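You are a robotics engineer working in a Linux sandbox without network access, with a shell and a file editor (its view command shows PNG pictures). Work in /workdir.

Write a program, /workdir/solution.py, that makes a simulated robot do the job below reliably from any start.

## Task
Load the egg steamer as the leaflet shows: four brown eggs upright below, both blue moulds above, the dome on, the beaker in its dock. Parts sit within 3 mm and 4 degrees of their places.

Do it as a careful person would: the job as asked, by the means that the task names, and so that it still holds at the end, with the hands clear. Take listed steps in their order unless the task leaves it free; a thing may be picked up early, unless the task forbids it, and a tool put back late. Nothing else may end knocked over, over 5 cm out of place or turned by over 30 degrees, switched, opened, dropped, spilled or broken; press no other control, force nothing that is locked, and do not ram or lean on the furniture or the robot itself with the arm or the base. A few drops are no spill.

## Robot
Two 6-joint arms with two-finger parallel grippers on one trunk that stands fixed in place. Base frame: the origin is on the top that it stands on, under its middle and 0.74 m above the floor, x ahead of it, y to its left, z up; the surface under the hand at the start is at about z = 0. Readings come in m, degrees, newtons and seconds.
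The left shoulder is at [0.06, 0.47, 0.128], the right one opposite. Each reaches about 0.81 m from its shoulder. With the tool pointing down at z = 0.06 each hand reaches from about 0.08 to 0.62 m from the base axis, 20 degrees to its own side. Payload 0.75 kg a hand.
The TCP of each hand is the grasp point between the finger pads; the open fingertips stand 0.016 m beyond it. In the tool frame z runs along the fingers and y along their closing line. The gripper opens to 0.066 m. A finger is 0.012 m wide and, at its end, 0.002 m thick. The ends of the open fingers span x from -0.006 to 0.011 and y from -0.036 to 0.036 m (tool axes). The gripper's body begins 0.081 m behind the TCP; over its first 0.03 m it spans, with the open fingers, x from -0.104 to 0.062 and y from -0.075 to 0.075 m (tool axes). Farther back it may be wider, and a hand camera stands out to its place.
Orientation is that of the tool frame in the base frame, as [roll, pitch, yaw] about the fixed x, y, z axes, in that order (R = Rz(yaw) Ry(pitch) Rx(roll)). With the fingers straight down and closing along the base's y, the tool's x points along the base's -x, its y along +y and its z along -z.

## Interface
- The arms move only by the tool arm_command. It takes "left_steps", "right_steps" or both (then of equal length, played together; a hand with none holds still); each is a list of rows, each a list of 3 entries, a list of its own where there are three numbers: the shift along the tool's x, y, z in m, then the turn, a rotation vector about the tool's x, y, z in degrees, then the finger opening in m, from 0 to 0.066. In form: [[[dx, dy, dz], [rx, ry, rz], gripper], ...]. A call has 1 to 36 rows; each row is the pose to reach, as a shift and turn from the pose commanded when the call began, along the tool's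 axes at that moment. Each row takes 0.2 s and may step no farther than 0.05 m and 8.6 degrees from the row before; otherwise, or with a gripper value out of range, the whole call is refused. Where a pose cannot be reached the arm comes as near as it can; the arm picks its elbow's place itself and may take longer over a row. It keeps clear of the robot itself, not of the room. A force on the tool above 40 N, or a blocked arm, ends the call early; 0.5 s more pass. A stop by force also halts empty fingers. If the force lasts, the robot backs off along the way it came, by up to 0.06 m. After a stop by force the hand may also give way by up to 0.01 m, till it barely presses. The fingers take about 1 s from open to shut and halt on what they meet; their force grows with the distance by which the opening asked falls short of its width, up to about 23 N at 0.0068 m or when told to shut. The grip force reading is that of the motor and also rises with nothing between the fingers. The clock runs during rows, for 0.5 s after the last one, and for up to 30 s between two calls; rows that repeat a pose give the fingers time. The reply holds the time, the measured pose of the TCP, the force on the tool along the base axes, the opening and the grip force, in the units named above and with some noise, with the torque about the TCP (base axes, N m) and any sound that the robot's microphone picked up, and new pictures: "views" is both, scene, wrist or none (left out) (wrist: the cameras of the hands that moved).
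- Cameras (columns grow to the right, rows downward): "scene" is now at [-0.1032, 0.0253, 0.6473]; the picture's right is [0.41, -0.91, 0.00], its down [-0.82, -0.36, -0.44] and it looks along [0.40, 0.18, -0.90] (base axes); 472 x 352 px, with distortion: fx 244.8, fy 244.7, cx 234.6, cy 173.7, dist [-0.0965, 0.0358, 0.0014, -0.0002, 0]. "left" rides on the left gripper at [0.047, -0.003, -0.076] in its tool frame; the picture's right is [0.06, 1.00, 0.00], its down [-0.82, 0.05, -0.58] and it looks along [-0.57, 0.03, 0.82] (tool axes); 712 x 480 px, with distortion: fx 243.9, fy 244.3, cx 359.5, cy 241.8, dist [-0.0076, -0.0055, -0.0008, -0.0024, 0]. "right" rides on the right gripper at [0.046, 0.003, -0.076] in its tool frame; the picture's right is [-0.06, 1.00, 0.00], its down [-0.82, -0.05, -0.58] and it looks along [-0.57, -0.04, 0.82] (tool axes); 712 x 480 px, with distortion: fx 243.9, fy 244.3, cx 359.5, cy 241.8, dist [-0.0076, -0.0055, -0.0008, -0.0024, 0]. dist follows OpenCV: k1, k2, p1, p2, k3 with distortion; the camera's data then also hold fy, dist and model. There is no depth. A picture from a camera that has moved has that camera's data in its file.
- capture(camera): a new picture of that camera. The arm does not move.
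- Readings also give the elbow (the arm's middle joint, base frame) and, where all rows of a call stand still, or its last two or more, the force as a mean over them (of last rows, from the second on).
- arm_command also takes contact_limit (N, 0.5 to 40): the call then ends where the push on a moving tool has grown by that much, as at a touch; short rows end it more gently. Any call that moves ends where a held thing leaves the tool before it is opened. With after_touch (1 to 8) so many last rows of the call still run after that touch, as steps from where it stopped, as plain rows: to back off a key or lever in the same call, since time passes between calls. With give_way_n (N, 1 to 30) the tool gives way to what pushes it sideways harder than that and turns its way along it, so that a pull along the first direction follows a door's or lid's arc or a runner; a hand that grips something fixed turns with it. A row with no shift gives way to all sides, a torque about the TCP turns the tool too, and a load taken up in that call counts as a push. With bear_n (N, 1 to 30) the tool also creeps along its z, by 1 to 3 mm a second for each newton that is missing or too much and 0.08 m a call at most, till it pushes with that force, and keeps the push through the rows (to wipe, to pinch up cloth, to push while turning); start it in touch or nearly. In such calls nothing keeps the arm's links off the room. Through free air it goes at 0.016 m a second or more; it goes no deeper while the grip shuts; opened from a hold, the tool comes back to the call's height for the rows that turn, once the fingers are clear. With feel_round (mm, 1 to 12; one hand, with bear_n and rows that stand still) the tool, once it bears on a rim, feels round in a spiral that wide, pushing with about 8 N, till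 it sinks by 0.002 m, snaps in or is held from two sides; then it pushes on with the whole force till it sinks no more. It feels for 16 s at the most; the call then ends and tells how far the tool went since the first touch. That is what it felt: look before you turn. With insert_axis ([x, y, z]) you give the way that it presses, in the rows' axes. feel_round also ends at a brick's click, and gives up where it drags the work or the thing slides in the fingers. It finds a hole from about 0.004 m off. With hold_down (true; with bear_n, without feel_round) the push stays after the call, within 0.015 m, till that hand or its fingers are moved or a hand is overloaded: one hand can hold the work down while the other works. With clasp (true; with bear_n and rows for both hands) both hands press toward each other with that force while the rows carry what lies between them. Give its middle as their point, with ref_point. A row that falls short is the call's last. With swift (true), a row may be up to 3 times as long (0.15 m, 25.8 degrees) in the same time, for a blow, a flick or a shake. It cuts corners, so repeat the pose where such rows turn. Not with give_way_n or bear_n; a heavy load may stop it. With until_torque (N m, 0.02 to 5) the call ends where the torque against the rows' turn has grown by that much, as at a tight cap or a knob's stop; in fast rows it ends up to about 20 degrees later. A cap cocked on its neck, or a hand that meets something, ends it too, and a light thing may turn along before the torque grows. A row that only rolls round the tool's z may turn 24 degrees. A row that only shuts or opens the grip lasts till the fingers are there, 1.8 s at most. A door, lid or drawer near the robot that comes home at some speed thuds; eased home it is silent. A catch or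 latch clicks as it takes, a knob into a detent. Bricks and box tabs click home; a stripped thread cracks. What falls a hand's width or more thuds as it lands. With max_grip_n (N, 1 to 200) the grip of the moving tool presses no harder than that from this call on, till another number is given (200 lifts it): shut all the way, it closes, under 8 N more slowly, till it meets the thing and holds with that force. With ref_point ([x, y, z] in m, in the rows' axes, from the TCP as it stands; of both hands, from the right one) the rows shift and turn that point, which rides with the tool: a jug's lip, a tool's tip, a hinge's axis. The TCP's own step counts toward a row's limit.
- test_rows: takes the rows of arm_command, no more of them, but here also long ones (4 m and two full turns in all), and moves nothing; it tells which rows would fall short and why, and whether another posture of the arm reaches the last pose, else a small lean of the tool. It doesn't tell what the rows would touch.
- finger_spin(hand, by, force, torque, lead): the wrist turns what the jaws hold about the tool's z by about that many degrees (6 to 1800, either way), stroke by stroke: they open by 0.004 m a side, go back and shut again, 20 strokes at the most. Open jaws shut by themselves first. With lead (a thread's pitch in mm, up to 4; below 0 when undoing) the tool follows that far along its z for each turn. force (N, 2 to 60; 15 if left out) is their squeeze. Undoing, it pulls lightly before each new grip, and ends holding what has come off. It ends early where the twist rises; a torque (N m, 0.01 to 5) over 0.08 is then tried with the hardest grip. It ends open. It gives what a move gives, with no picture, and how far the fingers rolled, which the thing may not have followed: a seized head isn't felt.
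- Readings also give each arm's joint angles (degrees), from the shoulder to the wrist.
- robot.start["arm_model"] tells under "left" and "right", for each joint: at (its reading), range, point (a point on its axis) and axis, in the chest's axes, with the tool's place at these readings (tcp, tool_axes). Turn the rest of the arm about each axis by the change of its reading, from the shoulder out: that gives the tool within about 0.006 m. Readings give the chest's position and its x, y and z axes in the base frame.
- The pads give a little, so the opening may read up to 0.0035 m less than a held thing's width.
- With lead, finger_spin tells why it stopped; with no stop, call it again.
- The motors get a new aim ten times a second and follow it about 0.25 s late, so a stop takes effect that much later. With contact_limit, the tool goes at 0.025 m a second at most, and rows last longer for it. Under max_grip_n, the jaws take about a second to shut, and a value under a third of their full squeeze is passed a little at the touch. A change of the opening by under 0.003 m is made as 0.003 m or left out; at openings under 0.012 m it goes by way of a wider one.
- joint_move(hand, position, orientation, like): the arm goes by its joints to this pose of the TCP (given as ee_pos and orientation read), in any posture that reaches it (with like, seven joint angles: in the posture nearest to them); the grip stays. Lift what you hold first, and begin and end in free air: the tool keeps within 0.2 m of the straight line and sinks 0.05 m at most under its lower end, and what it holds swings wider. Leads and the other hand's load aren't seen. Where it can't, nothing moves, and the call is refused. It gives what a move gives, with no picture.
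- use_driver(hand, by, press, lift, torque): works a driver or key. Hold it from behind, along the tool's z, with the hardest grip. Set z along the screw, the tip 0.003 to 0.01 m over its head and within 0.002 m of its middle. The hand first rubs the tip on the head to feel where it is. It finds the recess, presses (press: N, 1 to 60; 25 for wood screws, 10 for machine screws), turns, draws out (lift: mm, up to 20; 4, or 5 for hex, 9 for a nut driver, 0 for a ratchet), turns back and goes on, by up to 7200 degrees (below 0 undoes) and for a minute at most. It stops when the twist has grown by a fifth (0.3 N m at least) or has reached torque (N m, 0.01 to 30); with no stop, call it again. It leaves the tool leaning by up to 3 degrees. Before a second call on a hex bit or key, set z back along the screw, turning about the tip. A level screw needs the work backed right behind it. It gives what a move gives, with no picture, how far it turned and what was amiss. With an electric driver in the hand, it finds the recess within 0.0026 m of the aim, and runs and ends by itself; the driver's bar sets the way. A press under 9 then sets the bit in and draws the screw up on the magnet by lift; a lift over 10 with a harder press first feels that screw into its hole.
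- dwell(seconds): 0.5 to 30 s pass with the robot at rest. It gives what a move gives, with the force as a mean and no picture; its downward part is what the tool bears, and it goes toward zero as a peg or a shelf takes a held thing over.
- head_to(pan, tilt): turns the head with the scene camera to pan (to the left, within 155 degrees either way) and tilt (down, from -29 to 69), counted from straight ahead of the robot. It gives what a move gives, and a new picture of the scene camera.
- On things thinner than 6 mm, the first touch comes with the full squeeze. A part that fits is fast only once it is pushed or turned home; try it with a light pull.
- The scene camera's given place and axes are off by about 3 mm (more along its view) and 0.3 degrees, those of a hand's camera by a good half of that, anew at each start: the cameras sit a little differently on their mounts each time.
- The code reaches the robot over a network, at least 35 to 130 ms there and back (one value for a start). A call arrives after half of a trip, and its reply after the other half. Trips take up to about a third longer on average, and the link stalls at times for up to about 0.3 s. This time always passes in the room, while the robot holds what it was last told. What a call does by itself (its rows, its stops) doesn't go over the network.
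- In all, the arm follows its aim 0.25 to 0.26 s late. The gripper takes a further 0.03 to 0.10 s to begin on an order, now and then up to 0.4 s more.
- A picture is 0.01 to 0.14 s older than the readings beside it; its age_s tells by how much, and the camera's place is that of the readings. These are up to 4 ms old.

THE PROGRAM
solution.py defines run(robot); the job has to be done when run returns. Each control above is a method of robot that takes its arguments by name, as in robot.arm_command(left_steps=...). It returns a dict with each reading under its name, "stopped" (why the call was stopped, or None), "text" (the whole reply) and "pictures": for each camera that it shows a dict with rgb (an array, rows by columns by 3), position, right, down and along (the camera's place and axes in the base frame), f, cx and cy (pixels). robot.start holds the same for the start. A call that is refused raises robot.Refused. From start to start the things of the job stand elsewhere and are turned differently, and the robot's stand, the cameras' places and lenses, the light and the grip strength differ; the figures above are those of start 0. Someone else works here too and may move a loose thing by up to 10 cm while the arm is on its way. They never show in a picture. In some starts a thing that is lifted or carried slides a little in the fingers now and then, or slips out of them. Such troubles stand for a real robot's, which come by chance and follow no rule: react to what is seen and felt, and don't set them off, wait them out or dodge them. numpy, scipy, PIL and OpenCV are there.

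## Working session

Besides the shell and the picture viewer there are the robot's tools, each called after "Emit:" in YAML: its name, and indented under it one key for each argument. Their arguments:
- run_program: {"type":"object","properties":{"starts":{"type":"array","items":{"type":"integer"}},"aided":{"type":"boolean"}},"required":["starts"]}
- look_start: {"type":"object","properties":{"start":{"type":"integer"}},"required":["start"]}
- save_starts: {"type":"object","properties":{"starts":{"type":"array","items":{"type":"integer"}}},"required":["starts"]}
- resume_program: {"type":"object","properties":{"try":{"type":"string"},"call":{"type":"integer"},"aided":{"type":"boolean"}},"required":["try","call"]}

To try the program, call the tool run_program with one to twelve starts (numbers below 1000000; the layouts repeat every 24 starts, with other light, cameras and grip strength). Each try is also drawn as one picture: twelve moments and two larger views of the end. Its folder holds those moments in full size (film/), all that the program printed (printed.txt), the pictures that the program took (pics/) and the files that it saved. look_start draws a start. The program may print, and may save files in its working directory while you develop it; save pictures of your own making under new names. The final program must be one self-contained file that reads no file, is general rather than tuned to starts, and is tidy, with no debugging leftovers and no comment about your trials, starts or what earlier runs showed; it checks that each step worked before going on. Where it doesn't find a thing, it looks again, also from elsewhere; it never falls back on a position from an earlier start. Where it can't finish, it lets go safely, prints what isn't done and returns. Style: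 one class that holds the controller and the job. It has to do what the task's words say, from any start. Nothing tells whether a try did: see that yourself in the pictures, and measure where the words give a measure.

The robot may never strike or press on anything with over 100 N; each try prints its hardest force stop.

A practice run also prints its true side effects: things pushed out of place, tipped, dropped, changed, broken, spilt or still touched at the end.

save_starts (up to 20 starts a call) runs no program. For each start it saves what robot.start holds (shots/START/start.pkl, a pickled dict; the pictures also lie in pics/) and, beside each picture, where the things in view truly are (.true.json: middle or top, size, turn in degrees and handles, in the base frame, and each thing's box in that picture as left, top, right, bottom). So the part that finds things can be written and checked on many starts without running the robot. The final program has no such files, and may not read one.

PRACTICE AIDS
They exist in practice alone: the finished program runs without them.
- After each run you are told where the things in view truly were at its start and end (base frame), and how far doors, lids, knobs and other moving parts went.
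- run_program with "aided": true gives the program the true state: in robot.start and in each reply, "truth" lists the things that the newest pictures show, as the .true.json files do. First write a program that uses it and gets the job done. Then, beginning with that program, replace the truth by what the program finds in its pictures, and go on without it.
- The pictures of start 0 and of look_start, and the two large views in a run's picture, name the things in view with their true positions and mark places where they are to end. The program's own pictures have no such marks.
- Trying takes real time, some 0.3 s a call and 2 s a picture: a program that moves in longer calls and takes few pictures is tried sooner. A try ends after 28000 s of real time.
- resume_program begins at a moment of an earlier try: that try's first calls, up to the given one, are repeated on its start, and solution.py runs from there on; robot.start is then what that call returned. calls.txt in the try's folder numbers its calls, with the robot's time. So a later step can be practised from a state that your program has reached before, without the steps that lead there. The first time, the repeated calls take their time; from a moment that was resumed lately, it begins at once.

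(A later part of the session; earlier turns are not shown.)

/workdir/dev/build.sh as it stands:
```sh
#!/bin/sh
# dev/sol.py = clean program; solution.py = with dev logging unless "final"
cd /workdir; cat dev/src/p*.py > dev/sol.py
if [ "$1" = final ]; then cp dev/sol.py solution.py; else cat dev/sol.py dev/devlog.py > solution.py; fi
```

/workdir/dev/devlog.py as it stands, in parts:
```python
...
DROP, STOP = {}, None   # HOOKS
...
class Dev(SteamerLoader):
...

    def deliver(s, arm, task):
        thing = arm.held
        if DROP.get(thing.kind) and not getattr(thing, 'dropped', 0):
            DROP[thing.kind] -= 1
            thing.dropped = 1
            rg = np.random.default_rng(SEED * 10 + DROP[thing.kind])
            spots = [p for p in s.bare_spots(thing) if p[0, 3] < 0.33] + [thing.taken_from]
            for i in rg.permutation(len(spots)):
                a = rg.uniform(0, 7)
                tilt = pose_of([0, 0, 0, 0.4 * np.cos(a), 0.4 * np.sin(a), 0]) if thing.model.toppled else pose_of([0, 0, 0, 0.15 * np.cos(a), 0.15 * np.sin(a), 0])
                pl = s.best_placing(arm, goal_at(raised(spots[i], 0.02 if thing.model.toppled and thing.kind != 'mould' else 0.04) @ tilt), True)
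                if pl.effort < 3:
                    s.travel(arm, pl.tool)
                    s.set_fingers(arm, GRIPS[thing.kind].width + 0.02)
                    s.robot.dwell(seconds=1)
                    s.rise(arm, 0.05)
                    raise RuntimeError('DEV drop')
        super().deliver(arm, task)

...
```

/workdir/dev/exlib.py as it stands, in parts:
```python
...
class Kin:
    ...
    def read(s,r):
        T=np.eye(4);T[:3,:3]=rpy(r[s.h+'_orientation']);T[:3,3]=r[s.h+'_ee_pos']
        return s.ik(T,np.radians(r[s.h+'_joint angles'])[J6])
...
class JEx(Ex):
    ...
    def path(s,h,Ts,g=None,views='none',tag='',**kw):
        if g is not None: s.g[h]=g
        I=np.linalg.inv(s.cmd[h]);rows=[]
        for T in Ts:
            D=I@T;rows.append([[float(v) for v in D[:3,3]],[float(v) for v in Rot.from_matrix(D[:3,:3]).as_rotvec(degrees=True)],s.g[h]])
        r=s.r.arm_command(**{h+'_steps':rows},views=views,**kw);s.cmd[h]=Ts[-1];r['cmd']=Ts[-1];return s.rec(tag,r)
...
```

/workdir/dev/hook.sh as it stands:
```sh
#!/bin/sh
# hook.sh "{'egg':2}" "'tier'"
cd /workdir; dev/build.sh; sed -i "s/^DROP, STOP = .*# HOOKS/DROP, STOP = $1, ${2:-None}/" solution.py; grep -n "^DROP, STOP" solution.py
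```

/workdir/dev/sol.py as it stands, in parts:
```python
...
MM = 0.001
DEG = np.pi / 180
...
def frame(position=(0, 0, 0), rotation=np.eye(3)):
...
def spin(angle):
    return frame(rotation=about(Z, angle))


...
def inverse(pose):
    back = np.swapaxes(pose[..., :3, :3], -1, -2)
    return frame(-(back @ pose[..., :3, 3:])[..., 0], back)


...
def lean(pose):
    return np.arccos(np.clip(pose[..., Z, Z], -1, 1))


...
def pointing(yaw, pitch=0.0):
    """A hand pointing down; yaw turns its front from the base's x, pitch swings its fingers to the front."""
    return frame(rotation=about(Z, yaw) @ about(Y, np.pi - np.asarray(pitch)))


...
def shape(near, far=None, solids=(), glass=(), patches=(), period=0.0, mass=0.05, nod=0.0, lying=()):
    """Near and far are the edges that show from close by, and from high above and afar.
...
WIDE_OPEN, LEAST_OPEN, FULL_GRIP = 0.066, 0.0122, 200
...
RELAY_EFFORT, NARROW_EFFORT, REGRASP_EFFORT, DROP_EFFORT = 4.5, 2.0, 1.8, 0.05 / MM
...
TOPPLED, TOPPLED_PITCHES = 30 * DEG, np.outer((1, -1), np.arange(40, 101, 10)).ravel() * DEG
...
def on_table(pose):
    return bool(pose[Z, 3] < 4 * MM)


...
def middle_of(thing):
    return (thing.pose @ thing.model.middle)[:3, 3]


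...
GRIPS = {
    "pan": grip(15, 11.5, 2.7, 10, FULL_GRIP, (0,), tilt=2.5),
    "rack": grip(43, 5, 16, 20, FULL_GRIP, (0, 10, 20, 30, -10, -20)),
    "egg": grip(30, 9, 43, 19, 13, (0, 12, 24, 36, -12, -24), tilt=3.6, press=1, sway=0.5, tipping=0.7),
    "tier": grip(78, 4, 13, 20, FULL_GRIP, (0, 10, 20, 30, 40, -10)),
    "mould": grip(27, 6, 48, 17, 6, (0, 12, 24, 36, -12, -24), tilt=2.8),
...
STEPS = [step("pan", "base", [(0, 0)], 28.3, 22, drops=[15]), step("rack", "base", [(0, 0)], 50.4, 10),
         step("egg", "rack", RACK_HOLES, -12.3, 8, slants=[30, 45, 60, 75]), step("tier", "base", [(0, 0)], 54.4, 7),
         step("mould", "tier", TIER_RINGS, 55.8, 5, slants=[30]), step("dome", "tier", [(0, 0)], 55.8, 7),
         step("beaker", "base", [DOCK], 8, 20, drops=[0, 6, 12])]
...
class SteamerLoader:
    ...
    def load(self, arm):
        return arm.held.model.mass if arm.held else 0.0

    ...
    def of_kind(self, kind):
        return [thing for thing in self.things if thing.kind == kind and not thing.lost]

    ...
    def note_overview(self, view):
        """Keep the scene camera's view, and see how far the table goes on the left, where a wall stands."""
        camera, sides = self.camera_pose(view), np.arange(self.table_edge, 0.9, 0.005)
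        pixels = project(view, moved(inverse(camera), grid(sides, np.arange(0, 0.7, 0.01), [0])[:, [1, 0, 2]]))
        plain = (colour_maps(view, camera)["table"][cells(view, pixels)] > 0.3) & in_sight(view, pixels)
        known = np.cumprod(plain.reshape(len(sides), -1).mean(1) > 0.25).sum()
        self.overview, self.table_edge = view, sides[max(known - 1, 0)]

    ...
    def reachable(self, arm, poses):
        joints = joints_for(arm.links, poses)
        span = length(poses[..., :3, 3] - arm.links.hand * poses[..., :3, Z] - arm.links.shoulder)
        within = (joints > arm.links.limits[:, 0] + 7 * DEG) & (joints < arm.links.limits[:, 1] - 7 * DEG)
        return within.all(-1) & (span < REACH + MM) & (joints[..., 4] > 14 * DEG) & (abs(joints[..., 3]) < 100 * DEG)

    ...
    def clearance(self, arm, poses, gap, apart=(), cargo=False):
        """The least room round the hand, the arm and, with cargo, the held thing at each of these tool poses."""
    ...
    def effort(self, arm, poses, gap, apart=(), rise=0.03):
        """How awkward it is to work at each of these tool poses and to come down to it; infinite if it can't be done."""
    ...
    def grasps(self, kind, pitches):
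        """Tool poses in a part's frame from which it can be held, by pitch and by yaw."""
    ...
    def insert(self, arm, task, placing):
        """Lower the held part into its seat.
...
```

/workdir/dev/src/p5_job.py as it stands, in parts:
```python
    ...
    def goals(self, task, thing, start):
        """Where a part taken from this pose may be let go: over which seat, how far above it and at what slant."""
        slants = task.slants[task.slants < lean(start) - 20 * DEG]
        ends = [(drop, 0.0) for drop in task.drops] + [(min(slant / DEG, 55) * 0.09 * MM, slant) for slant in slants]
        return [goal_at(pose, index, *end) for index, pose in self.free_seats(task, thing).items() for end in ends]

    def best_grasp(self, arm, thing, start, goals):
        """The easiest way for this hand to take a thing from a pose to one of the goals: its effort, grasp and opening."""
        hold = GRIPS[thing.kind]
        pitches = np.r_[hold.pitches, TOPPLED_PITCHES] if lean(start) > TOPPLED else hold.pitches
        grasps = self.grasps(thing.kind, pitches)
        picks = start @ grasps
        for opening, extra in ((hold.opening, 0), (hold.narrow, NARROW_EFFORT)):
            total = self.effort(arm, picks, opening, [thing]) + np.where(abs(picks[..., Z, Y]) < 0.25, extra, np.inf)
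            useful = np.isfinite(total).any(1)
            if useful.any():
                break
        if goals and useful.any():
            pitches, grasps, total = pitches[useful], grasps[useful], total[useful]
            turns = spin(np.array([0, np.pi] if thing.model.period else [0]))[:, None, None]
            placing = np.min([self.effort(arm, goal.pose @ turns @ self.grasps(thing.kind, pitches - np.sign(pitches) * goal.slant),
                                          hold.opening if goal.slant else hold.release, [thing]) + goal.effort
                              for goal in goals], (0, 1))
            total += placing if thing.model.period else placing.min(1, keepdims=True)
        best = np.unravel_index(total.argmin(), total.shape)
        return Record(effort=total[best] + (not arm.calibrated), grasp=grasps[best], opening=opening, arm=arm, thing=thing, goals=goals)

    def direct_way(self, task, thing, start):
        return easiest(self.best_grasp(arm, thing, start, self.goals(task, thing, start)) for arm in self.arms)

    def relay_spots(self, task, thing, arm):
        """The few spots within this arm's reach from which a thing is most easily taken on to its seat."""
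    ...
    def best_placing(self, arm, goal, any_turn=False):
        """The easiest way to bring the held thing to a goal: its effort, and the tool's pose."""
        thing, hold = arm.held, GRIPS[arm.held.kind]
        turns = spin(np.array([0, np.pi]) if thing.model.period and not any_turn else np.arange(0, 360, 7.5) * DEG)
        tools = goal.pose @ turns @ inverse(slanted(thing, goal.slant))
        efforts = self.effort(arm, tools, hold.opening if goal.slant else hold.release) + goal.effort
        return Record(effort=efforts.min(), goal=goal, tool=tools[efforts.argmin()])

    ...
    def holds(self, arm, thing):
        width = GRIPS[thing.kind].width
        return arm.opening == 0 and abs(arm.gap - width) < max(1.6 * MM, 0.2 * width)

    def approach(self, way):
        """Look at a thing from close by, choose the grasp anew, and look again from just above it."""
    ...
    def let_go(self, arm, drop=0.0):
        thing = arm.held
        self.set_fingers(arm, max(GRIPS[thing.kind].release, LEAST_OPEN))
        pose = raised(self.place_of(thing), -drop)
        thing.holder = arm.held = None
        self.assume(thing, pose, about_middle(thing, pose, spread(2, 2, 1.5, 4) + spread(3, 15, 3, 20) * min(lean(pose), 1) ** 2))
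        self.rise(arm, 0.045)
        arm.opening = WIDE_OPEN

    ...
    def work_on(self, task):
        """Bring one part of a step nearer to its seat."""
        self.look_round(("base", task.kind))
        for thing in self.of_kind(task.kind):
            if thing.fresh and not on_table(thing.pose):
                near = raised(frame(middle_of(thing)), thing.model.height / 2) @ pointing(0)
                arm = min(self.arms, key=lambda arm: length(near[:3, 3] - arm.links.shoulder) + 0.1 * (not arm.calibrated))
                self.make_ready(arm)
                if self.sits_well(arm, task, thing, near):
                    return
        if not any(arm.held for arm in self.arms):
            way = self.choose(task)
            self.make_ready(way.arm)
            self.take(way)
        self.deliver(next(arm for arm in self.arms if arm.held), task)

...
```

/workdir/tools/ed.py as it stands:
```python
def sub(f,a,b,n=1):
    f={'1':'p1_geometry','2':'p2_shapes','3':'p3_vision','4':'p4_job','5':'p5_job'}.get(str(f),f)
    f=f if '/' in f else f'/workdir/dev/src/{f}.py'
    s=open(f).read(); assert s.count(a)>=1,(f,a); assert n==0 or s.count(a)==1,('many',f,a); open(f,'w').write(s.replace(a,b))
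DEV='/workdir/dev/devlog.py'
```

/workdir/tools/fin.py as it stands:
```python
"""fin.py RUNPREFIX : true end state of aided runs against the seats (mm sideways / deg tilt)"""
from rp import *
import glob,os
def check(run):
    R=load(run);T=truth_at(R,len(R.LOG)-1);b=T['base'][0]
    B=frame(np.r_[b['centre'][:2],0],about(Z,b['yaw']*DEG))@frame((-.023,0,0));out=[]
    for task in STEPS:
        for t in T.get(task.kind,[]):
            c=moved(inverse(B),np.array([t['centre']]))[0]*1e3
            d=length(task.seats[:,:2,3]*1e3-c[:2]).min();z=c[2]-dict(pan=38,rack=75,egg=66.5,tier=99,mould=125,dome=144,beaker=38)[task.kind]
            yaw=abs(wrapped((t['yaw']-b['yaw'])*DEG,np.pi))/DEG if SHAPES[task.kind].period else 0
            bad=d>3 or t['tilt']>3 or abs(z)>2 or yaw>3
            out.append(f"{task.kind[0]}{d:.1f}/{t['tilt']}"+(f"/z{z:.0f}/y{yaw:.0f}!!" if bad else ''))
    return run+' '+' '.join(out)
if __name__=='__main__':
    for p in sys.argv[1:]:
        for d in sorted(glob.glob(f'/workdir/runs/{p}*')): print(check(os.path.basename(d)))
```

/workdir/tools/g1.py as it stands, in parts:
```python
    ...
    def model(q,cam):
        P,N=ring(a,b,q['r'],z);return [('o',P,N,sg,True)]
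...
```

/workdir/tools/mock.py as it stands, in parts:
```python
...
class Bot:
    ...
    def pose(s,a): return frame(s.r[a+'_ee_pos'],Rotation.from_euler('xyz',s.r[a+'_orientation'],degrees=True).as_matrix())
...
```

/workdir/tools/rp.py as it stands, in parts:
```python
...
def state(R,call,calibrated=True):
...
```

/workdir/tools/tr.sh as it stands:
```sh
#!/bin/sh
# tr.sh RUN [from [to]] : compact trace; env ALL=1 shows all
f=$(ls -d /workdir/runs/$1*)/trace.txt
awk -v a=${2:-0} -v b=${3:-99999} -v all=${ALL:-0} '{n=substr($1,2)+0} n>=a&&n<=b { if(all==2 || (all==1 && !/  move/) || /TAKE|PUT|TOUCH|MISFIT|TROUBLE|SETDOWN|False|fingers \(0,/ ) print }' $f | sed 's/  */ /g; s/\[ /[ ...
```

```bash
cd /workdir; python tools/fin.py 034; python /tmp/s30.py 034 | cut -c1-200; tools/tr.sh 034_start62 | tail -32 | head -22
```

```text
034_start50 p1.7/0 r1.2/0 e1.5/0 e0.6/1 e1.8/1 e1.1/1 t1.2/0 m1.6/0 m1.4/0 d2.1/0 b0.8/0
034_start51 p0.4/0 r1.6/0 e2.3/0 e1.3/0 e1.2/0 e1.9/0 t0.6/0 m1.6/0 m1.5/0 d1.6/0 b0.6/0
034_start53 p1.6/0 r1.0/0 e0.9/1 e1.0/1 e1.0/0 e1.1/1 t1.3/0 m1.4/0 m0.5/0 d1.3/0 b0.6/0
034_start55 p1.1/0 r0.8/0 e0.5/2 e0.8/0 e0.4/1 e0.8/0 t1.3/0 m1.1/0 m0.9/0 d2.0/0 b0.6/0
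034_start56 p2.0/0 r0.8/0 e0.8/0 e1.1/0 e1.2/1 e0.7/1 t2.1/0 m1.2/0 m1.3/0 d2.1/0 b0.6/0
034_start57 p1.7/0 r1.7/0 e1.4/0 e1.9/2 e1.0/0 e1.0/1 t1.7/0 m1.3/0 m2.0/0 d2.3/0 b0.6/0
034_start58 p1.3/0 r0.4/0 e0.2/0 e0.6/0 e0.2/0 e0.3/0 t1.1/0 m0.4/0 m0.4/0 d1.8/0 b1.8/0
034_start59 p1.1/0 r1.1/0 e1.2/0 e0.9/1 e1.2/0 e1.4/0 t1.1/0 m1.5/0 m1.1/0 d1.9/0 b0.7/0
034_start60 p1.4/0 r1.0/0 e0.9/2 e1.2/1 e0.8/1 e0.6/1 t0.1/0 m1.2/0 m1.0/0 d0.9/0 b1.3/0
034_start61 p1.0/0 r1.0/0 e1.0/1 e0.0/0 e1.0/0 e0.0/1 t1.4/0 m1.0/0 m1.4/0 d2.2/0 b0.6/0
034_start62 p1.8/0 r1.3/0 e1.8/1 e1.6/0 e74.2/108/z-44/y0!! e1.7/1 t224.8/0/z-54/y1!! m154.5/0/z-110/y0!! m366.7/0/z-110/y0!! d379.7/0/z-110/y2!! b140.4/0/z-8/y0!!
034_start63 p1.5/0 r1.0/0 e1.2/0 e1.9/2 e1.0/0 e1.2/1 t1.4/0 m2.3/0 m0.9/0 d2.8/0 b0.3/0
T 29
    before  [29  0  0  0  0  0  0  0]
    lifted  [19  6  3  1  0  0  0  0]
    hover   [10 16  2  0  0  1  0  0]
    touch   [13 14  2  0  0  0  0  0]
    final   [13 14  2  0  0  0  0  0]
H 10
    before  [10  0  0  0  0  0  0  0]
    lifted  [10  0  0  0  0  0  0  0]
    hover   [8 2 0 0 0 0 0 0]
    touch   [8 2 0 0 0 0 0 0]
    final   [8 2 0 0 0 0 0 0]
R 0
    before  [0 0 0 0 0 0 0 0]
    lifted  [0 0 0 0 0 0 0 0]
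    hover   [0 0 0 0 0 0 0 0]
    touch   [0 0 0 0 0 0 0 0]
    final   [0 0 0 0 0 0 0 0]
true 0 est [3.5 2.7 2.7 2.3 1.7 1.4 1.4 1.2 1.1 1.  1.  0.9 0.9 0.8] n 21
true 1 est [3.3 2.5 2.  1.5 1.4 1.2 0.7 0.6 0.6 0.5 0.4 0.3 0.3 0.2] n 16
true 2 est [1.9 1.5] n 2
true 3 est [] n 0
true 4 est [] n 0
true 5 est [] n 0
true 6 est [] n 0
[99 t161] PUT left egg 3 0.0 0 effort 0.54 joints [-30.9 4.7 114.4 -0.7 61.1 1.2]
[106 t175] TOUCH 1.6
[107 t175] MISFIT egg* [0.2 0.4 0.2 0.] [0.2 0. 0.4 -0.1 -0.2] | true [353. 287. 66.] tilt 1 est-true [2.7 4. 0.7]
[113 t186] MISFIT egg [0.1 0. 0.2 0.] [0. 0. -0.1 -0. -0.2] | true [353. 287. 66.] tilt 1 est-true [2.7 3.8 0.3]
[118 t197] TAKE left egg [169. 128.2 -0.] joints [-72.3 10.6 114.6 -0. 54.7 19.1] lean 0
[121 t201] fingers (0, 13) gap 0.0416 12.5
[123 t203] PUT left egg 2 0.0 0 effort 0.58 joints [-27.4 13.8 101.7 0.6 65. -26.5]
[130 t217] TOUCH 2.2
[131 t217] MISFIT egg* [0. 0.6 0.3 0.] [0.1 0.2 0.6 0.3 -0.1] | true [413. 284. 67.] tilt 1 est-true [2.4 4.4 -0.]
[137 t228] MISFIT egg [0.3 0.1 1.5 0.] [0.6 0.1 0.1 0.6 -1.3] | true [413. 284. 67.] tilt 1 est-true [2.7 4.2 -0.6]
[142 t235] TAKE left egg [261.5 255.1 0.] joints [-46.9 0.4 128.7 0. 51. -31.9] lean 0
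[145 t240] fingers (0, 13) gap 0.042 11.6
[146 t242] TROUBLE the left arm was stopped: stopped in row 4 (left hand): the held thing left the tool; the commanded pose is now the measured one
[148 t243] search S egg False [262.1 254. 31.1] 1 [0.19, 0.18, 0.17]
[154 t265] TROUBLE there is no way to bring the egg to its place
[155 t265] TROUBLE there is no way to bring the egg to its place
[158 t286] STANCE TAKE egg 0 -> 106 86 | true [278. 294. 22.] tilt 108 est-true [2.4 2.5 -0.6]
[158 t286] TROUBLE the egg can't be taken as planned
[159 t286] TROUBLE there is no way to bring the egg to its place
[160 t286] TROUBLE there is no way to bring the egg to its place
[161 t286] TROUBLE there is no way to bring the egg to its place
[166 t308] TROUBLE there is no way to bring the egg to its place
```

View /workdir/runs/034_start62/film.png

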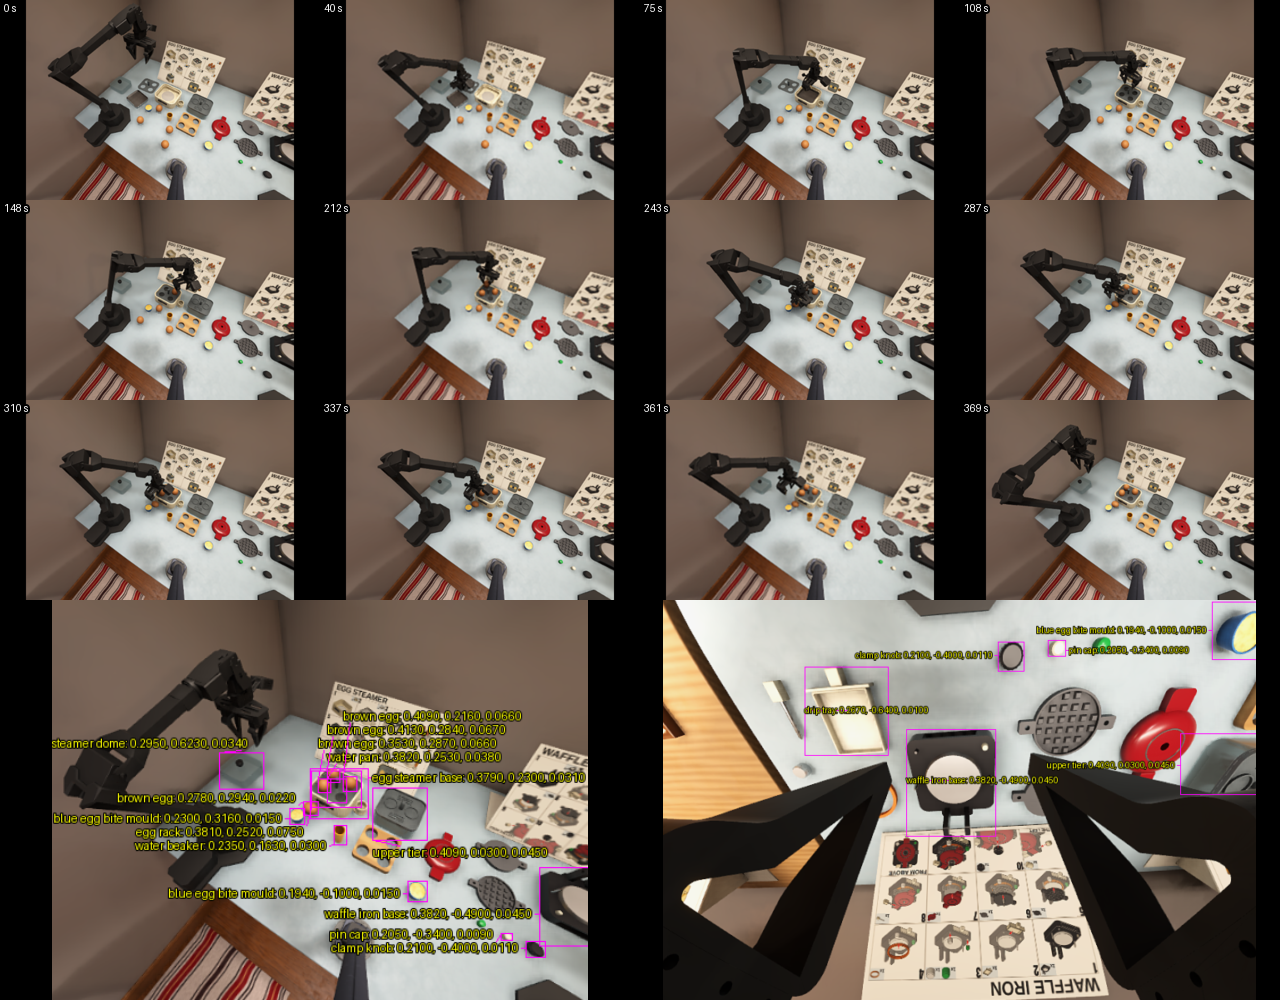

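```bash
cd /workdir; cat tools/rp.py; grep -n "def hand_bodies" -A32 dev/src/p2_shapes.py; grep -n '"egg"' -B1 -A8 dev/src/p2_shapes.py | head -50
```

```text
"""replay helper: job, view at a call of an aided run, things at true poses"""
from ev import *
class Bot:
    Refused=Exception
    def __init__(s,R):
        s.start=dict(R.LOG[0][2]); s.start['pictures']={c:{**p,'rgb':cv2.imread(f'{R.d}/pics/000_{c}.png')[:,:,::-1].copy()} for c,p in s.start['pictures'].items()}
    def capture(s,camera): return s.reply
def truth_at(R,call):
    T={}
    for n,kw,r in R.LOG[:call+1]:
        ts=[t for t in r.get('truth') or [] if t['name'] in KIND]
        for t in ts:
            k=KIND[t['name']];L=T.setdefault(k,[]);c=np.array(t['centre'])
            d=[length(np.array(o['centre'])-c) if not any(o is u for u in ts) else 9 for o in L]
            if len(L)<SOUGHT[k][0] and (not d or min(d)>.02): L.append(t)
            elif min(d)<9: L[int(np.argmin(d))]=t
    return T
def state(R,call,calibrated=True):
    bot=Bot(R);j=SteamerLoader(bot)
    for n,kw,r in R.LOG[1:call+1]: j.note(r)
    ev=[e for e in R.EV if e['ev']=='fit' and e['call']<=call]
    if calibrated and ev: j.errors=ev[-1]['errors'].copy(); j.doubt[:42,:42]*=0.02
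    n,kw,r=R.LOG[call];cam,p=next(iter(r['pictures'].items()))
    bot.reply={'pictures':{cam:{**p,'rgb':cv2.imread(R.pic[call])[:,:,::-1].copy()}}}
    v=j.look({'left':j.arms[0],'right':j.arms[1],'scene':None}[cam])
    for k,L in truth_at(R,call).items():
        for th,t in zip([x for x in j.things if x.kind==k],L):
            j.assume(th,true_things([t])[0][1],spread(1,1));th.true=t;th.fresh=False
    return j,v
235:def hand_bodies(gap):
236-    """Corner points, in the tool's frame, of the two fingers and of the other bodies of a hand."""
237-    sections = [(16, -6, 6, 2), (-30, -21, 18, 23), (-46, -29, 28, 26), (-70, -29, 24, 32)]
238-    finger = np.vstack([grid((back, front), (0, thick), [z]) for z, back, front, thick in sections]) * MM
239-    finger[:, Y] += gap / 2
240-    boxes = [grid((-30, 30), (-75, 75), (-111, -81)), grid((20, 62), (-22, 22), (-115, -72)),
241-             grid((-104, -20), (-32, 32), (-150, -85)), grid((-36, 36), (-36, 36), (-235, -111))]
242-    return [finger, finger * [1, -1, 1]] + [box * MM for box in boxes]
243-
244-
245-def hand_points(gap):
246-    """Points on the hand's surface, and how much room each should have beyond that of the fingers."""
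247-    left, right, *boxes = hand_bodies(gap)
248-    corners = np.reshape([left, right], (2, -1, 4, 3))
249-    rings = np.concatenate([corners, (corners + corners[:, :, [1, 3, 0, 2]]) / 2], 2)
250-    fingers = np.vstack([(rings[:, level] + share * (rings[:, level + 1] - rings[:, level])).reshape(-1, 3)
251-                         for level, count in enumerate((7, 2, 3)) for share in np.arange(count) / count])
252-    rest = np.vstack([grid(*(np.linspace(low, high, 2 + int((high - low) / 0.036)) for low, high in zip(box[0], box[-1])))
253-                      for box in boxes])
254-    return np.vstack([fingers, rest]), np.r_[np.zeros(len(fingers)), np.full(len(rest), 6 * MM)]
255-
256-
163-        period=180, mass=0.09),
164:    "egg": shape(
165-        edges([], [body(EGG_LEVELS, WARM)]),
166-        solids=[solid(disc(14.5), 0, 8), solid(disc(19), 8, 16), solid(disc(21.7), 16, 46), solid(disc(17), 46, 56)],
167-        patches=[patch("shell", np.vstack([ring(disc(13), 28)[::2], ring(disc(5), 38)[::6], ring(disc(5), 18)[::6]])),
168-                 patch("brown", ring(disc(32), 28), -0.6)],
169-        mass=0.06, nod=4, lying=[(102, 22), (45, 21)]),
170-    "mould": shape(
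171-        edges([rim(disc(21.8), 30, WARM, (0, 1)), rim(disc(21.7), 28.5, WARM, (-1, 0))],
172-              [body([(disc(18.3), 0), (disc(24.05), 30)], BLUE)]),
```

```bash
cd /workdir; cat > /tmp/s33.py <<'EOF'
import sys; sys.path.insert(0,'/workdir/tools')
from rp import *
R=load('034_start62')
j,v=state(R,158)
e=[t for t in j.things if t.kind=='egg' and t.true['tilt']>50][0]
ev=[x for x in R.EV if x['ev']=='fit' and x['kind']=='egg' and x['call']==158][-1]
P=ev['camera']@ev['fit'].pose; P[:3,3]+=np.array(e.true['centre'])-(P@e.model.middle)[:3,3]; e.pose=P
j.note_overview(state(R,161)[1]) if state(R,161)[1].arm is None else None
arm=j.arms[0];hold=GRIPS['egg']
pitches=np.r_[hold.pitches,TOPPLED_PITCHES]
picks=e.pose@j.grasps('egg',pitches)
print(lean(P)/DEG, hold.opening,hold.narrow)
flat=picks.reshape(-1,4,4);ok=j.reachable(arm,flat)&(flat[:,2,2]<-.45)&(abs(flat[:,2,1])<.25)
for name,apart in (('all',[e]),('no mould',[e]+j.of_kind('mould')),('no base',[e,j.base]+j.of_kind('rack')+j.of_kind('pan'))):
  for op in (hold.opening,hold.narrow,.047):
    room=np.full(len(flat),-1.);room[ok]=j.clearance(arm,flat[ok],op,apart)
    room=room.reshape(picks.shape[:2]);print(name,round(op*1e3),[(int(p/DEG),round(r*1e3,1)) for p,r in zip(pitches,room.max(1)) if r>-1 and p>0])
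# free grasps from above
mid=middle_of(e)
for op in (.066,.052):
  G=frame(mid)@pointing(np.arange(0,360,15)*DEG)@frame((0,0,-.009))
  print(op,(j.clearance(arm,G,op,[e])*1e3).round(0)[:12],(j.clearance(arm,G,op,[e])*1e3).round(0)[12:])
im=cv2.imread(R.pic[158]);cv2.imwrite('/tmp/a.png',im)
EOF
python /tmp/s33.py
```

```text
106.92171115261631 0.062 0.05163636363636363
all 62 [(50, np.float64(-21.9)), (59, np.float64(-7.8)), (70, np.float64(-6.2)), (80, np.float64(-6.3)), (90, np.float64(-5.5)), (100, np.float64(-5.8))]
all 52 [(50, np.float64(-21.9)), (59, np.float64(-6.9)), (70, np.float64(-6.6)), (80, np.float64(-6.4)), (90, np.float64(-6.5)), (100, np.float64(-6.6))]
all 47 [(50, np.float64(-21.9)), (59, np.float64(-6.3)), (70, np.float64(-6.4)), (80, np.float64(-5.6)), (90, np.float64(-5.5)), (100, np.float64(-5.5))]
no mould 62 [(50, np.float64(-21.9)), (59, np.float64(-7.8)), (70, np.float64(-6.2)), (80, np.float64(-6.3)), (90, np.float64(-5.1)), (100, np.float64(-5.8))]
no mould 52 [(50, np.float64(-21.9)), (59, np.float64(-6.9)), (70, np.float64(-6.6)), (80, np.float64(-6.4)), (90, np.float64(-6.5)), (100, np.float64(-6.6))]
no mould 47 [(50, np.float64(-21.9)), (59, np.float64(-6.3)), (70, np.float64(-6.4)), (80, np.float64(-5.6)), (90, np.float64(-5.5)), (100, np.float64(-5.5))]
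no base 62 [(50, np.float64(-21.9)), (59, np.float64(-3.5)), (70, np.float64(-5.6)), (80, np.float64(-5.1)), (90, np.float64(-5.5)), (100, np.float64(-5.6))]
no base 52 [(50, np.float64(-21.9)), (59, np.float64(-3.5)), (70, np.float64(-5.4)), (80, np.float64(-3.3)), (90, np.float64(-1.4)), (100, np.float64(-1.3))]
no base 47 [(50, np.float64(-21.9)), (59, np.float64(-3.5)), (70, np.float64(-3.4)), (80, np.float64(-3.2)), (90, np.float64(-1.1)), (100, np.float64(-1.0))]
0.066 [ 7. -3. -7. -6. -9. -6. -7. -8. -7. -5.  2.  3.] [ 3. -1. -5. -7. -8. -6. -7. -9. -7. -7.  0.  8.]
0.052 [ 8. -1. -3. -6. -7. -7. -7. -7. -6. -3.  2.  3.] [ 3.  0. -3. -7. -7. -7. -7. -7. -7. -5.  0.  7.]
```

View /tmp/a.png

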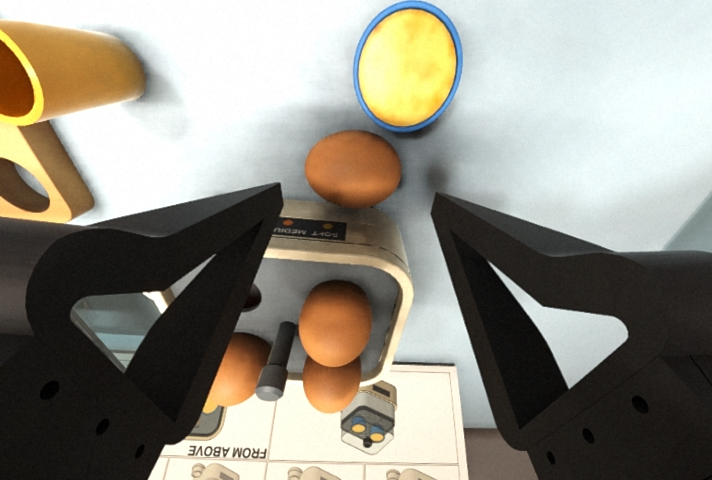

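```bash
cd /workdir; cat > /tmp/e35.py <<'EOF'
import sys; sys.path.insert(0,'/workdir/tools')
from ed import *
s=open('/workdir/dev/src/p5_job.py').read()
a=s.index('    def best_grasp(');b=s.index('    def direct_way(')
new='''    def best_grasp(self, arm, thing, start, goals):
        """The easiest way for this hand to take a thing from a pose to one of the goals: its effort, grasp and opening.

        Where there is little room the fingers are opened less, and a lying egg may be taken by its ends.
        """
        hold = GRIPS[thing.kind]
        pitches = np.r_[hold.pitches, TOPPLED_PITCHES] if lean(start) > TOPPLED else hold.pitches
        turns = spin(np.array([0, np.pi] if thing.model.period else [0]))[:, None, None]
        styles = [(hold.opening, 0), (hold.narrow, 0)] + [(WIDE_OPEN, np.pi / 2)] * (thing.kind == "egg" and lean(start) > TOPPLED)
        for rank, (opening, roll) in enumerate(styles):
            grasps = self.grasps(thing.kind, pitches) @ spin(roll)
            picks = start @ grasps
            total = self.effort(arm, picks, opening, [thing]) + np.where(abs(picks[..., Z, Y]) < 0.25, rank * NARROW_EFFORT, np.inf)
            useful = np.isfinite(total).any(1)
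            if goals and useful.any():
                placing = np.min([self.effort(arm, goal.pose @ turns @ self.grasps(thing.kind, (pitches - np.sign(pitches) * goal.slant)[useful])
                                              @ spin(roll), hold.opening if goal.slant else hold.release, [thing]) + goal.effort
                                  for goal in goals], (0, 1))
                total[useful] += placing if thing.model.period else placing.min(1, keepdims=True)
            if np.isfinite(total).any():
                break
        best = np.unravel_index(total.argmin(), total.shape)
        return Record(effort=total[best] + (not arm.calibrated), grasp=grasps[best], opening=opening, arm=arm, thing=thing, goals=goals)

'''
open('/workdir/dev/src/p5_job.py','w').write(s[:a]+new+s[b:])
sub(5,'''        width = GRIPS[thing.kind].width
        return arm.opening == 0 and abs(arm.gap - width) < max(1.6 * MM, 0.2 * width)
''','''        width = GRIPS[thing.kind].width
        play, widest = max(1.6 * MM, 0.2 * width), thing.model.height if thing.kind == "egg" else width
        return arm.opening == 0 and width - play < arm.gap < widest + play
''')
sub(5,'''max(GRIPS[thing.kind].release, LEAST_OPEN))''','''max(GRIPS[thing.kind].release, arm.gap + 6 * MM, LEAST_OPEN))''')
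sub(5,'''            if thing.fresh and not on_table(thing.pose):''','''            if thing.fresh and (self.tries > 1 or not on_table(thing.pose)):''')
sub(DEV,'''    def deliver(s, arm, task):''','''    def best_grasp(s, arm, thing, start, goals):
        if DROP.get('ends') and thing.kind == 'egg' and lean(start) > 1.2 and middle_of(thing)[2] < .03:
            plain, n = s.effort, []
            s.effort = lambda arm, poses, gap, *a, **k: plain(arm, poses, gap, *a, **k) + (np.inf if poses.ndim == 4 and gap != WIDE_OPEN else 0)
            try:
                return super().best_grasp(arm, thing, start, goals)
            finally:
                del s.effort
        return super().best_grasp(arm, thing, start, goals)

    def deliver(s, arm, task):''')
EOF
python /tmp/e35.py; dev/hook.sh "{'egg':2,'ends':1,'skip':('pan',)}" "'tier'"; cat >> /tmp/s33.py <<'EOF'
task=STEPS[2]
for t in j.things:
    if t.kind in('pan','rack') or t.kind=='egg' and t is not e: t.seat=0
import time;t0=time.time();w=j.direct_way(task,e,e.pose);print(w.effort,w.opening,w.arm.name,lean(e.pose@w.grasp)/DEG,time.time()-t0)
w.arm.held=e;e.holder=w.arm;e.taken_from=e.pose;e.pose=inverse(w.grasp)
for g in j.goals(task,e,e.taken_from): print(round(g.slant/DEG),j.best_placing(w.arm,g).effort)
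EOF
python /tmp/s33.py | tail -6; tools/tr.sh 034_start59 | grep -B3 -A12 "held thing left" | cut -c1-150;  tools/tr.sh 034_start63 | grep -B3 -A2 "TROUBLE" | cut -c1-170
```

```text
1916:DROP, STOP = {'egg':2,'ends':1,'skip':('pan',)}, 'tier'
no mould 47 [(50, np.float64(-21.9)), (59, np.float64(-6.3)), (70, np.float64(-6.4)), (80, np.float64(-5.6)), (90, np.float64(-5.5)), (100, np.float64(-5.5))]
no base 62 [(50, np.float64(-21.9)), (59, np.float64(-3.5)), (70, np.float64(-5.6)), (80, np.float64(-5.1)), (90, np.float64(-5.5)), (100, np.float64(-5.6))]
no base 52 [(50, np.float64(-21.9)), (59, np.float64(-3.5)), (70, np.float64(-5.4)), (80, np.float64(-3.3)), (90, np.float64(-1.4)), (100, np.float64(-1.3))]
no base 47 [(50, np.float64(-21.9)), (59, np.float64(-3.5)), (70, np.float64(-3.4)), (80, np.float64(-3.2)), (90, np.float64(-1.1)), (100, np.float64(-1.0))]
0.066 [ 7. -3. -7. -6. -9. -6. -7. -8. -7. -5.  2.  3.] [ 3. -1. -5. -7. -8. -6. -7. -9. -7. -7.  0.  8.]
0.052 [ 8. -1. -3. -6. -7. -7. -7. -7. -6. -3.  2.  3.] [ 3.  0. -3. -7. -7. -7. -7. -7. -7. -5.  0.  7.]
[217 t308] TAKE left mould [121.2 360.7 0.] joints [-60.6 -10.5 147.4 -0.2 67.1 -0.3] lean 24
[220 t312] fingers (0, 6) gap 0.0467 4.3
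[222 t314] PUT left mould 1 0.0 0 effort 0.33 joints [-35.7 18.8 85.2 13.5 98.8 27.1]
[229 t330] TROUBLE the left arm was stopped: stopped in row 3 (left hand): the held thing left the tool; the commanded pose is now the measured one
[231 t332] PUT left mould 1 0.0 0 effort 0.36 joints [-35.9 19.6 84.4 13.9 100.1 26.9]
[239 t343] TOUCH 2.5
[240 t343] MISFIT mould* [1.6 1.5 1.7 0.] [2. 0.3 1.5 -0.3 -1.6] | true [390. 287. 128.] tilt 13 est-true [-2.4 5.3 -1.8]
[244 t348] MISFIT mould [3.1 0. 9.1 0.] [0.1 -5.4 0.2 -9. -1.] | true [390. 287. 128.] tilt 13 est-true [-1.1 5. -3.4]
[244 t348] TROUBLE the mould doesn't sit well
[249 t353] TAKE left mould [392.2 292.2 112.1] joints [-30.3 -8.3 118.5 4. 48.6 16.6] lean 21
[252 t358] fingers (0, 6) gap 0.0438 6.3
[254 t359] PUT left mould 1 0.0 0 effort 0.19 joints [-24.7 -0.3 108.1 -8. 64.9 49.]
[261 t369] TOUCH 1.3
[262 t369] MISFIT mould* [0.8 0.5 0.8 0.] [0.9 -0.1 -1.2 -0.7 -0.5] | true [388. 288. 125.] tilt 0 est-true [-1.2 3.9 -1.6]
[266 t374] MISFIT mould [0.6 1. 0.6 0.] [-0.5 -0.4 -2.6 0.1 0.5] | true [388. 288. 125.] tilt 0 est-true [-1.6 3.8 -3.]
[269 t380] VOTE dome -146 -> -146 [58. -6.] False
[266 t401] MISFIT dome [1.4 0.4 0.2 0.1] [-0.4 -1.4 0.4 0. 0.2] | true [349. 158. 144.] tilt 0 est-true [-2. 3.4 -0.5]
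[270 t412] VOTE holder 1 -> 1 [57.] False
[276 t427] see r beaker False n73 m0.18 s6 n75 m0.16 s13 [22.5 -0.7 3.3 2.4 0.7 1.3] | true [200. 188. 30.] tilt 0 est-true [20.9 -63.1 -0.]
[276 t427] TROUBLE the beaker isn't where it was
[281 t434] TAKE right beaker [198. 188.3 -0.] joints [79.8 44.3 62.5 -9.6 33.8 14.3] lean 40
[286 t441] fingers (0, 8) gap 0.0349 8.0Traceback (most recent call last):
  File "/tmp/s33.py", line 27, in <module>
    import time;t0=time.time();w=j.direct_way(task,e,e.pose);print(w.effort,w.opening,w.arm.name,lean(e.pose@w.grasp)/DEG,time.time()-t0)
                                 ~~~~~~~~~~~~^^^^^^^^^^^^^^^
  File "/workdir/dev/sol.py", line 1528, in direct_way
    return easiest(self.best_grasp(arm, thing, start, self.goals(task, thing, start)) for arm in self.arms)
  File "/workdir/dev/sol.py", line 802, in easiest
    return min(ways, key=lambda way: way.effort)
  File "/workdir/dev/sol.py", line 1528, in <genexpr>
    return easiest(self.best_grasp(arm, thing, start, self.goals(task, thing, start)) for arm in self.arms)
                   ~~~~~~~~~~~~~~~^^^^^^^^^^^^^^^^^^^^^^^^^^^^^^^^^^^^^^^^^^^^^^^^^^^
  File "/workdir/dev/sol.py", line 1511, in best_grasp
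    styles = [(hold.opening, 0), (hold.narrow, 0)] + [(WIDE_OPEN, np.pi / 2)] * (thing.kind == "egg" and lean(start) > TOPPLED)
                                                     ~~~~~~~~~~~~~~~~~~~~~~~~~^~~~~~~~~~~~~~~~~~~~~~~~~~~~~~~~~~~~~~~~~~~~~~~~~
TypeError: can't multiply sequence by non-int of type 'numpy.bool'
```

```bash
cd /workdir; cat > /tmp/e36.py <<'EOF'
import sys; sys.path.insert(0,'/workdir/tools')
from ed import *
sub(5,'''        pitches = np.r_[hold.pitches, TOPPLED_PITCHES] if lean(start) > TOPPLED else hold.pitches
        turns = spin(np.array([0, np.pi] if thing.model.period else [0]))[:, None, None]
        styles = [(hold.opening, 0), (hold.narrow, 0)] + [(WIDE_OPEN, np.pi / 2)] * (thing.kind == "egg" and lean(start) > TOPPLED)
''','''        pitches, styles = hold.pitches, [(hold.opening, 0), (hold.narrow, 0)]
        if lean(start) > TOPPLED:
            pitches, styles = np.r_[pitches, TOPPLED_PITCHES], styles + [(WIDE_OPEN, np.pi / 2)] * (thing.kind == "egg")
        turns = spin(np.array([0, np.pi] if thing.model.period else [0]))[:, None, None]
''')
EOF
python /tmp/e36.py; dev/hook.sh "{'egg':2,'ends':1,'skip':('pan',)}" "'tier'";python /tmp/s33.py | tail -6
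```

```text
1917:DROP, STOP = {'egg':2,'ends':1,'skip':('pan',)}, 'tier'
inf 0.066 left 73.07828884738372 0.1252138614654541
0 0.4842327431085079
30 2.8952374481653322
45 3.182209489726887
60 5.256589966317941
75 5.518454961858284
```

```bash
cd /workdir; python - <<'EOF'
src=open('/tmp/s33.py').read()
a=src.index("flat=picks");b=src.index("task=STEPS[2]");c=src.index("import time")
open('/tmp/s34.py','w').write(src[:a]+src[b:c]+'''
picks=picks@spin(np.pi/2)
tot=j.effort(arm,picks,.066,[e])+np.where(abs(picks[...,2,1])<.25,0,np.inf)
for p,r in zip(pitches,tot): 
    if np.isfinite(r).any(): print(round(p/DEG),r.min(),np.isfinite(r).sum())
for g in j.goals(task,e,e.pose):
  for p in (90,100,-90,-100):
    T=g.pose@j.grasps('egg',np.array([p*DEG-np.sign(p)*g.slant]))[0]@spin(np.pi/2)
    ok=j.reachable(arm,T)
    if g.slant>.9: print(round(g.slant/DEG),p,j.effort(arm,T,.062,[e]).min(),ok.sum(),j.clearance(arm,T[ok],.062,[e]).max()*1e3 if ok.any() else None, lean(T).min()/DEG)
''')
EOF
python /tmp/s34.py
```

```text
106.92171115261631 0.062 0.05163636363636363
100 0.11739994466238665 3
-100 1.2214539767923638 2
60 90 inf 23 -1.0878221735089177 149.99999999999997
60 100 inf 20 -1.7130151986156048 140.0
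60 -90 inf 23 -1.0878221735089246 150.0
60 -100 inf 20 -1.713015198615591 140.0
75 90 1.2422161905852132 22 3.3474907275933448 165.0
75 100 inf 22 -1.640557146699629 155.0
75 -90 1.4181432944369115 22 3.347490727593352 165.00000000000003
75 -100 inf 22 -1.640557146699622 155.00000000000003
```

```bash
cd /workdir; sed -i 's/abs(picks\[..., Z, Y\]) < 0.25/abs(picks[..., Z, Y]) < 0.33/' dev/src/p5_job.py; dev/hook.sh "{'egg':2,'ends':1,'skip':('pan',)}" "'tier'";python /tmp/s33.py | tail -6
```

```text
1917:DROP, STOP = {'egg':2,'ends':1,'skip':('pan',)}, 'tier'
12.427037107305996 0.066 left 162.87249704639675 0.17833733558654785
0 inf
30 inf
45 inf
60 inf
75 6.769304083876257
```

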